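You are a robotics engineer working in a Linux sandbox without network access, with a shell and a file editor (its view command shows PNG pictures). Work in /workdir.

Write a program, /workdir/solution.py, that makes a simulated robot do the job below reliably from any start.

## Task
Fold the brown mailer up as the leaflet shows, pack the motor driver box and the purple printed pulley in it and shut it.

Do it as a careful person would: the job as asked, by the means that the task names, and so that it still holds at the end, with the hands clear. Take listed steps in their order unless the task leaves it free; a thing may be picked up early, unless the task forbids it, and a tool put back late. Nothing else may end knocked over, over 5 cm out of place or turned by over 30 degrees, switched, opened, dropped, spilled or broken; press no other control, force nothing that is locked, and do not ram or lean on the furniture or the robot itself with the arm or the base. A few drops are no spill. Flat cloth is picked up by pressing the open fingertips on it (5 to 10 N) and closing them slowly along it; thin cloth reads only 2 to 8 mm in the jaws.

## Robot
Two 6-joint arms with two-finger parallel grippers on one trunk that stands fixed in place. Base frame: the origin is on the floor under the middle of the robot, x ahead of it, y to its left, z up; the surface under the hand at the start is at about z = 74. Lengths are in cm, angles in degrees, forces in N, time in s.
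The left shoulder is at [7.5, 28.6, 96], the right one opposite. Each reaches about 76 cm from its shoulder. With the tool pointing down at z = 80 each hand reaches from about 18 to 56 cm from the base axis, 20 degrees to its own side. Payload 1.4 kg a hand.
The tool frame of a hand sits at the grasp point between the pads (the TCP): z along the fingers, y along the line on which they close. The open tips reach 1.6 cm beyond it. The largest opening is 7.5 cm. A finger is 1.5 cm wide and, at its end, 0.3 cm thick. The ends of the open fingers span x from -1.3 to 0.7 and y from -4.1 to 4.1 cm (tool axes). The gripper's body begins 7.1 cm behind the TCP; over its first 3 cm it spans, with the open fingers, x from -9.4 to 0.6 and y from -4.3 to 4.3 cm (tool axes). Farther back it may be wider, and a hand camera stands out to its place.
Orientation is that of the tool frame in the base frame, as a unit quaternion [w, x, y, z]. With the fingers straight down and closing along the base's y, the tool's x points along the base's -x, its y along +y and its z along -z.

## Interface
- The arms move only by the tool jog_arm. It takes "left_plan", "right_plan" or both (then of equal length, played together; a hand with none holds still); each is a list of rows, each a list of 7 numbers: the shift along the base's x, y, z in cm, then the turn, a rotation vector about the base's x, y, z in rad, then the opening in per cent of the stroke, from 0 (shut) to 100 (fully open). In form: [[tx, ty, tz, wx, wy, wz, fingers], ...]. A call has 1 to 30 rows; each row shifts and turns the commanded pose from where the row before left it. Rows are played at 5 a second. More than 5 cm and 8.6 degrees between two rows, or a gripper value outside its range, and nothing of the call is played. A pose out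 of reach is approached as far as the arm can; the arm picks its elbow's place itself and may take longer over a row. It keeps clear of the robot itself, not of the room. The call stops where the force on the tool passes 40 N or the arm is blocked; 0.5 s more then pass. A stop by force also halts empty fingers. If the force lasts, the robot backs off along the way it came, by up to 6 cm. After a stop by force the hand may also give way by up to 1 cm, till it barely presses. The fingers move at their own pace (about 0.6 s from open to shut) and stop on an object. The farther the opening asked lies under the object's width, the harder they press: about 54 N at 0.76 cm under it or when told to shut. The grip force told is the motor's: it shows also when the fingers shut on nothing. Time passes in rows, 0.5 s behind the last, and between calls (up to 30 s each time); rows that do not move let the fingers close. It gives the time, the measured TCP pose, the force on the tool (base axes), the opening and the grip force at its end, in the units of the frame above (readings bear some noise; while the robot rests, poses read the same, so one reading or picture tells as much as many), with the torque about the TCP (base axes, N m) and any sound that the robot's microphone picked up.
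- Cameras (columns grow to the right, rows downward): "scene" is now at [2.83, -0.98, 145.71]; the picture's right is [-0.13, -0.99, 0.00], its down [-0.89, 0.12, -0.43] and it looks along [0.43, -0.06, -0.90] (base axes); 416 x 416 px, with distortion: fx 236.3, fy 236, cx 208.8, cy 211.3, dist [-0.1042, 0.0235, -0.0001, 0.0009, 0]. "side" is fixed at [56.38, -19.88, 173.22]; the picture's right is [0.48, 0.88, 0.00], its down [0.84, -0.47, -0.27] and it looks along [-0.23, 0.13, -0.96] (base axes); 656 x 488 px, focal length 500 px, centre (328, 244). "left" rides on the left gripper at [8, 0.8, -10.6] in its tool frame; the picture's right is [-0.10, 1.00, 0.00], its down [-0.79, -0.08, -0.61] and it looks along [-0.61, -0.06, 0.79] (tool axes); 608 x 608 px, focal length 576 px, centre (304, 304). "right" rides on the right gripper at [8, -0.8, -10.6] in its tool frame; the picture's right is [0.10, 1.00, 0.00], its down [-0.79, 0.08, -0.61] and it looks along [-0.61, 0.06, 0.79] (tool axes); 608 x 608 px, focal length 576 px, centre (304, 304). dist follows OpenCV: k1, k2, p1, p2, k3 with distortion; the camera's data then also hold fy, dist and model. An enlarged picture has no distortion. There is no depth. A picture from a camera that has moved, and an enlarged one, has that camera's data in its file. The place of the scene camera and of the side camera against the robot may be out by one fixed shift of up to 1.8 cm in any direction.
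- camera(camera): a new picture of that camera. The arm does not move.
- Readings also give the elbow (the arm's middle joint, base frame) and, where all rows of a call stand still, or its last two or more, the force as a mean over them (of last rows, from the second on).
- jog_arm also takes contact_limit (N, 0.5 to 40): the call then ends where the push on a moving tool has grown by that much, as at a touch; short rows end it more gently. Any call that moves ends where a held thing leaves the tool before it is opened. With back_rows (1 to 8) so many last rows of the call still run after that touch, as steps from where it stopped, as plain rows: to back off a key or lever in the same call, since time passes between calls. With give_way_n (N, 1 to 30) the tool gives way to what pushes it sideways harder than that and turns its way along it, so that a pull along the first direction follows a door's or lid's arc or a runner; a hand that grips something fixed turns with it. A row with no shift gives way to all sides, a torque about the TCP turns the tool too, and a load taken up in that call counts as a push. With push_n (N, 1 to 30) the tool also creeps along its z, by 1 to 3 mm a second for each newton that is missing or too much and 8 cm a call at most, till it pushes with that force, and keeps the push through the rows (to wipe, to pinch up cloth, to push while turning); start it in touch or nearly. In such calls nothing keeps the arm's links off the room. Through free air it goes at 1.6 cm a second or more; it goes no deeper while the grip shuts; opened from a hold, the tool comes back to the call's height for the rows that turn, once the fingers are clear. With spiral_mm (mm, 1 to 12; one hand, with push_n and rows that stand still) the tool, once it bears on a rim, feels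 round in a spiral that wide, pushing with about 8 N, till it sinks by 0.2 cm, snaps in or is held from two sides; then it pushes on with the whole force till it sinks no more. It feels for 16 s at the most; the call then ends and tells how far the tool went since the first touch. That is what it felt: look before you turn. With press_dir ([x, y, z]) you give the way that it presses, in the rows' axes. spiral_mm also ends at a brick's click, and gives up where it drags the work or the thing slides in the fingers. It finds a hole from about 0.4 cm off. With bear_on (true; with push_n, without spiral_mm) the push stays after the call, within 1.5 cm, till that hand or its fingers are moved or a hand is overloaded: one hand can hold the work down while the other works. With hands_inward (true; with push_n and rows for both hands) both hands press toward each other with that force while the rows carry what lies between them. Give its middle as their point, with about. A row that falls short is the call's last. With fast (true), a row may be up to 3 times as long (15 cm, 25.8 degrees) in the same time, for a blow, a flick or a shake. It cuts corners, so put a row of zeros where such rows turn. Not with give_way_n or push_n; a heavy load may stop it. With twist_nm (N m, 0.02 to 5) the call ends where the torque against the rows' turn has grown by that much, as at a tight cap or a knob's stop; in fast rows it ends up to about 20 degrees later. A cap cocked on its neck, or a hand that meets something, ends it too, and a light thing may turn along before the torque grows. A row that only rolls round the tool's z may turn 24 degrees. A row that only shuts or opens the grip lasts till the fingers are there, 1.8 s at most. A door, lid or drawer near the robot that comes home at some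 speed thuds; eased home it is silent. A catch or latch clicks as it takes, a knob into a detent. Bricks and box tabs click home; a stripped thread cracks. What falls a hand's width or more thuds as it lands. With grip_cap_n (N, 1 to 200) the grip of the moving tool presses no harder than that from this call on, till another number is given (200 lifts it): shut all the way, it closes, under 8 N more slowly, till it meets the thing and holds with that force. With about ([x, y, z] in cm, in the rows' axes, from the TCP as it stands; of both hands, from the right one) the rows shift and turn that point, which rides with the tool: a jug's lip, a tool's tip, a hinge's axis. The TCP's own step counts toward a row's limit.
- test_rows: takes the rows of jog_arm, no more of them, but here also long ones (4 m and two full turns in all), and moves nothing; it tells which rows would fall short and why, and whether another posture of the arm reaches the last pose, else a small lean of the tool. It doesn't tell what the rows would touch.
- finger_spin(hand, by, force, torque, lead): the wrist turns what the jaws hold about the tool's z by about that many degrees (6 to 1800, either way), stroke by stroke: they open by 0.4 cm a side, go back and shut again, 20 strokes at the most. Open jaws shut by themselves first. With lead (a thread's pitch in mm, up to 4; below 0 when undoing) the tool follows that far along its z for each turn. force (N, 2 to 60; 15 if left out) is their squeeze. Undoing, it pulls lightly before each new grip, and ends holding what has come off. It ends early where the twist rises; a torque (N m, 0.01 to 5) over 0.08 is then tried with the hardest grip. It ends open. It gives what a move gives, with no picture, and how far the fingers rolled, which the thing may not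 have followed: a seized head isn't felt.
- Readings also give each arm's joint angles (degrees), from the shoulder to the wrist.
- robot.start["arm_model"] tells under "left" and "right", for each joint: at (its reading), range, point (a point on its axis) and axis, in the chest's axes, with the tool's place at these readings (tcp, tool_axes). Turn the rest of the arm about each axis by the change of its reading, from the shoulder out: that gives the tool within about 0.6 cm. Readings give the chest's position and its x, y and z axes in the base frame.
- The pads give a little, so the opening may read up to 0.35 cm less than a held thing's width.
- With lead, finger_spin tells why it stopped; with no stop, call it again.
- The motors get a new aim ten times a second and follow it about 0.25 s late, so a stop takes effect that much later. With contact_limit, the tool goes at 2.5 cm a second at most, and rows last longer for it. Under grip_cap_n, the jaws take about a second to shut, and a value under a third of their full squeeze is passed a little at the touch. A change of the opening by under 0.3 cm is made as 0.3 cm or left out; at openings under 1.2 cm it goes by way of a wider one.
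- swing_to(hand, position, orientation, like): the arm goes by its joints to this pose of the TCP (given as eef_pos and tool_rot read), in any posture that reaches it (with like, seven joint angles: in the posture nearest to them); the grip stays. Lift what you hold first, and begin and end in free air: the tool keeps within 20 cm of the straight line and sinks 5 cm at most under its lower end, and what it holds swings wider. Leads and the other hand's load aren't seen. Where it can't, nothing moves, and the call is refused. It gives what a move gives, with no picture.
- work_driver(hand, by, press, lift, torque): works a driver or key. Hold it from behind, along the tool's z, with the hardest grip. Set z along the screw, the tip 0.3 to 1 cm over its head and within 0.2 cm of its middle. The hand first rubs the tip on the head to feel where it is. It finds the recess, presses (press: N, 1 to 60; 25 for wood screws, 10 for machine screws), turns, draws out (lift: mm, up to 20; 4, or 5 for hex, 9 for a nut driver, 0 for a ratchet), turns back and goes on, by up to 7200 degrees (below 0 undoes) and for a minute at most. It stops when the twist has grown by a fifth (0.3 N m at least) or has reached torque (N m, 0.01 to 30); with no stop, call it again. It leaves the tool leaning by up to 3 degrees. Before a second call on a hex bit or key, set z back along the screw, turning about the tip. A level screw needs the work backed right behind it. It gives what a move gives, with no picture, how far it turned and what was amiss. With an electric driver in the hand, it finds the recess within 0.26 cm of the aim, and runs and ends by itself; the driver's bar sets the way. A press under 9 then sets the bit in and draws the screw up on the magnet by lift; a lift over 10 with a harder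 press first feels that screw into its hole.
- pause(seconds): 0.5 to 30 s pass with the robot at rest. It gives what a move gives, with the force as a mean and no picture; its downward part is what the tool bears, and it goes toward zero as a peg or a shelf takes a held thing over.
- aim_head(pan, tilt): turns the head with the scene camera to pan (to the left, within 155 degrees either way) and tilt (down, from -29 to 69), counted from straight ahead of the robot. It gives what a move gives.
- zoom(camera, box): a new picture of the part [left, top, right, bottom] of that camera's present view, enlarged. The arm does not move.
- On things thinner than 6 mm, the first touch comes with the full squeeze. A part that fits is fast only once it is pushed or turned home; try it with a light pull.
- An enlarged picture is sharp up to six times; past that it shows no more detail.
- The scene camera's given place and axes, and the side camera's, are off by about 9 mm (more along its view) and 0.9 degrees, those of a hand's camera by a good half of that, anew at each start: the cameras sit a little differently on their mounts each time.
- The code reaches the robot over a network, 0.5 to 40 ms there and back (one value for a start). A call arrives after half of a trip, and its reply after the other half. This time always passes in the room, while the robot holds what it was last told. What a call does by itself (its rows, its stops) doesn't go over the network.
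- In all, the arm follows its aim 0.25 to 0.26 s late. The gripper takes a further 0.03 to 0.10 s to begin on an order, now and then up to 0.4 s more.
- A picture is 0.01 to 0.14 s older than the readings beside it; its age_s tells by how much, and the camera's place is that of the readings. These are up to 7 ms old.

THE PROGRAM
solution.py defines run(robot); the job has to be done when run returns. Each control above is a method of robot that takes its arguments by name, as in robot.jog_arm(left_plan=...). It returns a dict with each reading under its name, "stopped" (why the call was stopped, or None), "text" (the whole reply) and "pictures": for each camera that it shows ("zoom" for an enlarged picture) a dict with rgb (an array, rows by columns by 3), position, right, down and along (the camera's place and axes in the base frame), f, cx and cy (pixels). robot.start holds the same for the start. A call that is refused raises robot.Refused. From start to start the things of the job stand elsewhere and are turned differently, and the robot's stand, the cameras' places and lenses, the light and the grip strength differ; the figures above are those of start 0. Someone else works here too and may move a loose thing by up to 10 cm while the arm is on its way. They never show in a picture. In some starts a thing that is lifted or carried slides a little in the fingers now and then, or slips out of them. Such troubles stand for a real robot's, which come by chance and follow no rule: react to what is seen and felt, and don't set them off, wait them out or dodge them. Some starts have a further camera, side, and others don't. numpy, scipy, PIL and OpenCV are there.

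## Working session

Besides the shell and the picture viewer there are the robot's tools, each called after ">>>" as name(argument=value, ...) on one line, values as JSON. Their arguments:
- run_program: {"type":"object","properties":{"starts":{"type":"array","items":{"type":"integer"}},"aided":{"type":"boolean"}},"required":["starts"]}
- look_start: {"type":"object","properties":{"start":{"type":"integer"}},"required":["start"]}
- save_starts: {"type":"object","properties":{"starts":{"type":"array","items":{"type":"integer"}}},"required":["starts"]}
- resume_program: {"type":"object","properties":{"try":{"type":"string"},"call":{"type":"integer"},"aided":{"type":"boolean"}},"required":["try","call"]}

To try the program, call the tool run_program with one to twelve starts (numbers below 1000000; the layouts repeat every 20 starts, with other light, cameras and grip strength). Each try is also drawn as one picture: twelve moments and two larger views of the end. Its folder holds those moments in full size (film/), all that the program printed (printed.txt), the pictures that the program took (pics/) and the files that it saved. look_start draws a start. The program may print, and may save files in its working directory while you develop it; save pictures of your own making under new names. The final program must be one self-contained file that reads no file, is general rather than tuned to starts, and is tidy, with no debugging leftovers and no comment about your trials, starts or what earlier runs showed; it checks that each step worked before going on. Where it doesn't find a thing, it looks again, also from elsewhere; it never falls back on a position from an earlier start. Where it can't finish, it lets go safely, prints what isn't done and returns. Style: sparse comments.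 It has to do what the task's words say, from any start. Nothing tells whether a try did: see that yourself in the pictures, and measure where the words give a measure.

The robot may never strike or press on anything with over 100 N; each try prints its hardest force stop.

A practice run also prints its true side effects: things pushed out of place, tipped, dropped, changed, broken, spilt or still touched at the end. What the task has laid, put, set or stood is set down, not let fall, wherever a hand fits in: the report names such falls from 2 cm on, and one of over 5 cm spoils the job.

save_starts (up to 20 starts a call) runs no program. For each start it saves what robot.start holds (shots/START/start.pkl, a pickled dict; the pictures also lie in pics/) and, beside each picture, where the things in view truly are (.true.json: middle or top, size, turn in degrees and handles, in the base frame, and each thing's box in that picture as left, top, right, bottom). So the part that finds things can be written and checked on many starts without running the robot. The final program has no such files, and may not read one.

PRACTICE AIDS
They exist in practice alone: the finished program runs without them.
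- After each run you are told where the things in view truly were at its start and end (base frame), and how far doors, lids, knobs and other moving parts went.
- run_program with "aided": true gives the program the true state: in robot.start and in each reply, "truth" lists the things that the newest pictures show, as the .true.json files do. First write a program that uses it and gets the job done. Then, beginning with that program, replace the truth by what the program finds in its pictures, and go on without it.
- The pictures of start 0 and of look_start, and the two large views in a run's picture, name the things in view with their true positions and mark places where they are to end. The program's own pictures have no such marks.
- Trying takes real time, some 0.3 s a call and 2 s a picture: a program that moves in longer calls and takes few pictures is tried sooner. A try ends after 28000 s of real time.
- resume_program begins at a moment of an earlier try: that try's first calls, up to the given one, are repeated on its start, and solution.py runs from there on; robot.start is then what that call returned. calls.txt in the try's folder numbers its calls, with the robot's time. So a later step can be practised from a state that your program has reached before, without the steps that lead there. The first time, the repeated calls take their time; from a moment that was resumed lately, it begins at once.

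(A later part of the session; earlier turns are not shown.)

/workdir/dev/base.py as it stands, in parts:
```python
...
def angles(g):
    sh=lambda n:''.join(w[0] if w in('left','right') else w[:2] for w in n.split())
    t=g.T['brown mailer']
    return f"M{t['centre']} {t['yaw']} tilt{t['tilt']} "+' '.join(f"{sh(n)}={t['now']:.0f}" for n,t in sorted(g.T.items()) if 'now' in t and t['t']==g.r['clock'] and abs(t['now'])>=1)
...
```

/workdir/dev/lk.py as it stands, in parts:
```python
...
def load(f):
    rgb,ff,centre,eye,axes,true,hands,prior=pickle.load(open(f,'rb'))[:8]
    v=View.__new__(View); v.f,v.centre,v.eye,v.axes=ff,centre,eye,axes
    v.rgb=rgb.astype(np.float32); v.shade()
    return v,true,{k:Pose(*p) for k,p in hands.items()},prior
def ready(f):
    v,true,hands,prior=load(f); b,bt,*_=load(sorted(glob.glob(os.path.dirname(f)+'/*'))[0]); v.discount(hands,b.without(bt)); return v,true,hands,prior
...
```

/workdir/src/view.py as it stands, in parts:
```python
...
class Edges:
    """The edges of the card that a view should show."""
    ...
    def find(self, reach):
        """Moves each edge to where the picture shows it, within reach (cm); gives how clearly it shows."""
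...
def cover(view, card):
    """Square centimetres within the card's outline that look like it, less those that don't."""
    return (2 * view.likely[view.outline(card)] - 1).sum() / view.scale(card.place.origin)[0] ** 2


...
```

```bash
cd /workdir; for d in runs/07[56]*; do echo $d $(grep -h "heard\|held thing" $d/log.txt | sed -e 's/ *!! //' -e "s/\['//; s/'\]//; s/stopped in row//; s/(.*hand): //" | cut -c1-42 | tr '\n' ';'); done; grep -h "heard" runs/076_start0/log.txt | head -2;  sed -n '/=raise1/,/=seat1/p' runs/076_start5/log.txt | cut -c1-150
```

```text
runs/075_start0 172 7 the held thing left the tool; the c;188 heard: click, click;232 heard: click, click', ' 9 the held thi;
runs/075_start12
runs/075_start14
runs/075_start18
runs/075_start3 170 2 the held thing left the tool; the c;core.Failed: an arm was stopped: 2 the he;
runs/075_start5 166 8 the held thing left the tool; the c;177 heard: click, click;226 5 the held thing left the tool; the c;227 heard: click, click;
runs/076_start0 174 9 the held thing left the tool; the c;175 heard: click, click;230 4 the held thing left the tool; the c;232 6 the held thing left the tool; the c;233 heard: click, click;
runs/076_start12
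runs/076_start14
runs/076_start18
runs/076_start3 173 9 the held thing left the tool; the c;182 heard: click, click;
runs/076_start5 173 5 the held thing left the tool; the c;184 heard: click, click;
   !! 175 ['heard: click, click']
   !! 233 ['heard: click, click']
168 =raise1: M37.3,7.4,2 back=84 front=88 Lbe=88 Lfe=88 Linner=6 Louter=80 Ltop=7 Rbe=-17 
CK raise1 call 168 clock 265 real 22
169 roll_s86: Lbe=90 Linner=13 Louter=90 Ltop=67 | l -0.1,7.2,6.3 e0.4,0.1,0.6 r-1,-1,0 F-1,1,1 w5.8 f+/Louter0.3@0 f-/Linner*@0
170 roll_s87: M37.3,7.3,2 Linner=42 Ltop=94 | l 0.2,7.6,3.7 e0.6,-0.2,0.8 r-1,-1,0 F-3,4,4 w3.8 f+/Lfear0.3@1 f+/Louter*@1 f+/Ltop0.1@2 f-/Linner*@0
171 roll_s88: Linner=57 | l 0.2,8.1,2.5 e0.7,-0.3,0.7 r-1,-2,0 F-4,4,2 w3.7 f+/Louter*@3 f+/Ltop*@3 f-/Linner*@0
172 roll_s90: M37.1,7.4,2 Linner=65 | l 0.3,8.5,2.7 e0.5,-0.3,0.1 r-1,-1,1 F2,-2,-3 w3.0 f+/Louter*@3 f+/Ltop0.0@3 f-/Linner0.1@0
   !! 173 ['stopped in row 5 (left hand): the held thing left the tool; the commanded pose is now the measured one']
174 roll_s91: M37.5,7.2,2 z0.3 t2 Linner=118 Ltop=61 | l 0.1,9.0,3.4 e0.8,-0.7,0.6 r-4,-1,1 F0,8,7 w1.1 f+/Lfear0.2@2 f+/Lbear0.2@1 f+/Louter*@1 f+/Lt
175 roll_s92: M37.4,7.1,1 Linner=106 Ltop=74 | l -0.3,9.0,1.9 e0.4,-0.5,0.1 r0,-1,-0 F0,-1,0 w1.2 f+/Lfear0.1@4 f+/Lbear0.2@2 f+/Louter*@2 f+/Ltop*@4 
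176 roll_s93: Linner=103 Ltop=76 | l -1.0,9.0,0.8 e-0.2,0.1,-0.3 r2,-0,-0 F1,-1,-1 w1.2 f+/Louter0.1@2 f+/Ltop0.3@6 f-/base0.2@0 f-/Ltop0.2@4 f-/Linne
177 roll_s94: | l -1.3,9.8,1.2 e-0.5,0.5,-0.6 r2,0,-0 F-1,1,-2 w4.0 
178 roll_s95: | l -1.2,9.7,8.4 e-0.4,0.4,-0.6 r2,0,-0 F-0,0,-2 w4.0 
180 =roll1: M37.4,7.1,1 back=85? front=88 Lbe=90 Lfe=90 Linner=103 Louter=90 Ltop=76 Rbe=-17 
CK roll1 call 180 clock 284 real 42
181 seat_s102: | l -1.2,9.1,8.7 e-0.5,0.3,-0.3 r0,-2,-1 F2,-1,0 w3.1 
182 seat_s103: | l -1.1,9.0,6.3 e-0.3,0.2,-0.0 r-0,-2,-1 F-0,-0,2 w3.1 f+/Louter0.2@0 f+/Ltop0.1@0 f+/Linner0.2@0 f-/Louter0.1@0 f-/Ltop*@0 f-/Linner0
183 seat_s105: M37.4,7.1,2 Linner=100 Ltop=79 | l -1.0,9.1,6.1 e1.2,-0.4,1.8 r-2,-6,-1 F-0,-0,12 w3.1 f+/Louter0.0@0 f+/Ltop*@0 f+/Linner0.1@0 f-/Lout
   !! 184 ['heard: click, click']
184 seat_s105: M37.4,7.1,1 back=88 | l -1.2,9.1,6.0 e2.6,-1.0,3.0 r-3,-9,-1 F0,1,20 w3.1 f+/Louter*@0 f+/Ltop*@0 f+/Linner*@-0 f-/Lfear0.3@0 f-/Louter
185 seat_s106: | l -1.2,9.1,8.5 e-0.4,0.3,-0.5 r0,-2,-1 F2,-1,-3 w3.1 
187 =seat1: M37.4,7.1,1 back=88? front=88 Lbe=90 Lfe=90 Linner=99 Louter=90 Ltop=80 Rbe=-17 
```

```bash
cd /workdir; cat >> src/view.py <<'E'


def gauge(view, card, crease, angles):
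    """The one of these angles at which a crease best explains the view."""
    def rating(angle):
        bent = card.bent((crease, angle))
        return cover(view, bent) + 1.5 * (Edges(view, bent).find(0.2) - 0.6).sum()

    return max(angles, key=rating)
E
cat > dev/lk4.py <<'E'
from lk import *
import multiprocessing as mp
R={r[0]:r[1] for r in pickle.load(open('/tmp/lk2.pkl','rb'))}
def S(n): return [(n,1),(n,-1)]
W={'ears':S('back ear')+S('front ear'),'set_box':S('back ear')+S('front ear')+['front'],'change_hands':S('back ear')+S('front ear'),'raise_side':S('outer'),'roll_side':S('outer'),'seat_side':S('outer'),
 'crease_wing':S('wing'),'squeeze_wing':S('wing'),'hold_front':S('wing'),'wing2':S('wing'),'back_stop':['tuck'],'crease_tuck':['tuck'],'press_home':['lid'],'raise_front':['front'],'crease_back':['back']}
def one(f):
    v,true,hands,prior=ready(f); tag=f.split('/')[-1][4:-4]; out=[]
    for k in W.get(tag,[]):
        if not isinstance(k,str) and hands[k[1]].gap<1.5 and k[1]*(hands[k[1]].p-true.place.origin)[1]<12: continue
        a=gauge(v,R[f],k,range(-40 if 'ear' in k[0] else 0,105,4)); out.append((tag,k if isinstance(k,str) else k[0],round(true.angles[k]),a))
    return out
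O=sum(mp.Pool(2).map(one,list(R)),[]); by={}
for t,k,a,b in O: by.setdefault((t,k),[]).append(f'{a}>{b}' if abs(a-b)>6 else '.')
for k,L in by.items(): print(*k,' '.join(L))
E
cd dev; OMP_NUM_THREADS=1 python3 lk4.py
```

```text
crease_back back . . . . . . . . . . . . . . . . .
raise_front front . 80>92 81>92 . 82>92 83>92 . . . . . . . . 0>8 . . . . . .
set_box back ear . . . . . . .
set_box front ear . . . . 0>12 . .
set_box front 83>92 85>92 . . 0>8 . .
ears back ear . . . . . . . . . . .
ears front ear . . . . . . . . 83>96 . 84>96
raise_side outer . . . . . . . . . . .
roll_side outer . 90>76 . 90>100 . 90>72 . .
seat_side outer . . . . . . . .
change_hands back ear . . . . .
change_hands front ear . . . . .
hold_front wing . . 1>8 .
crease_wing wing 49>60 49>56 . .
squeeze_wing wing . . . .
wing2 wing . . . .
back_stop tuck .
crease_tuck tuck .
press_home lid .
```

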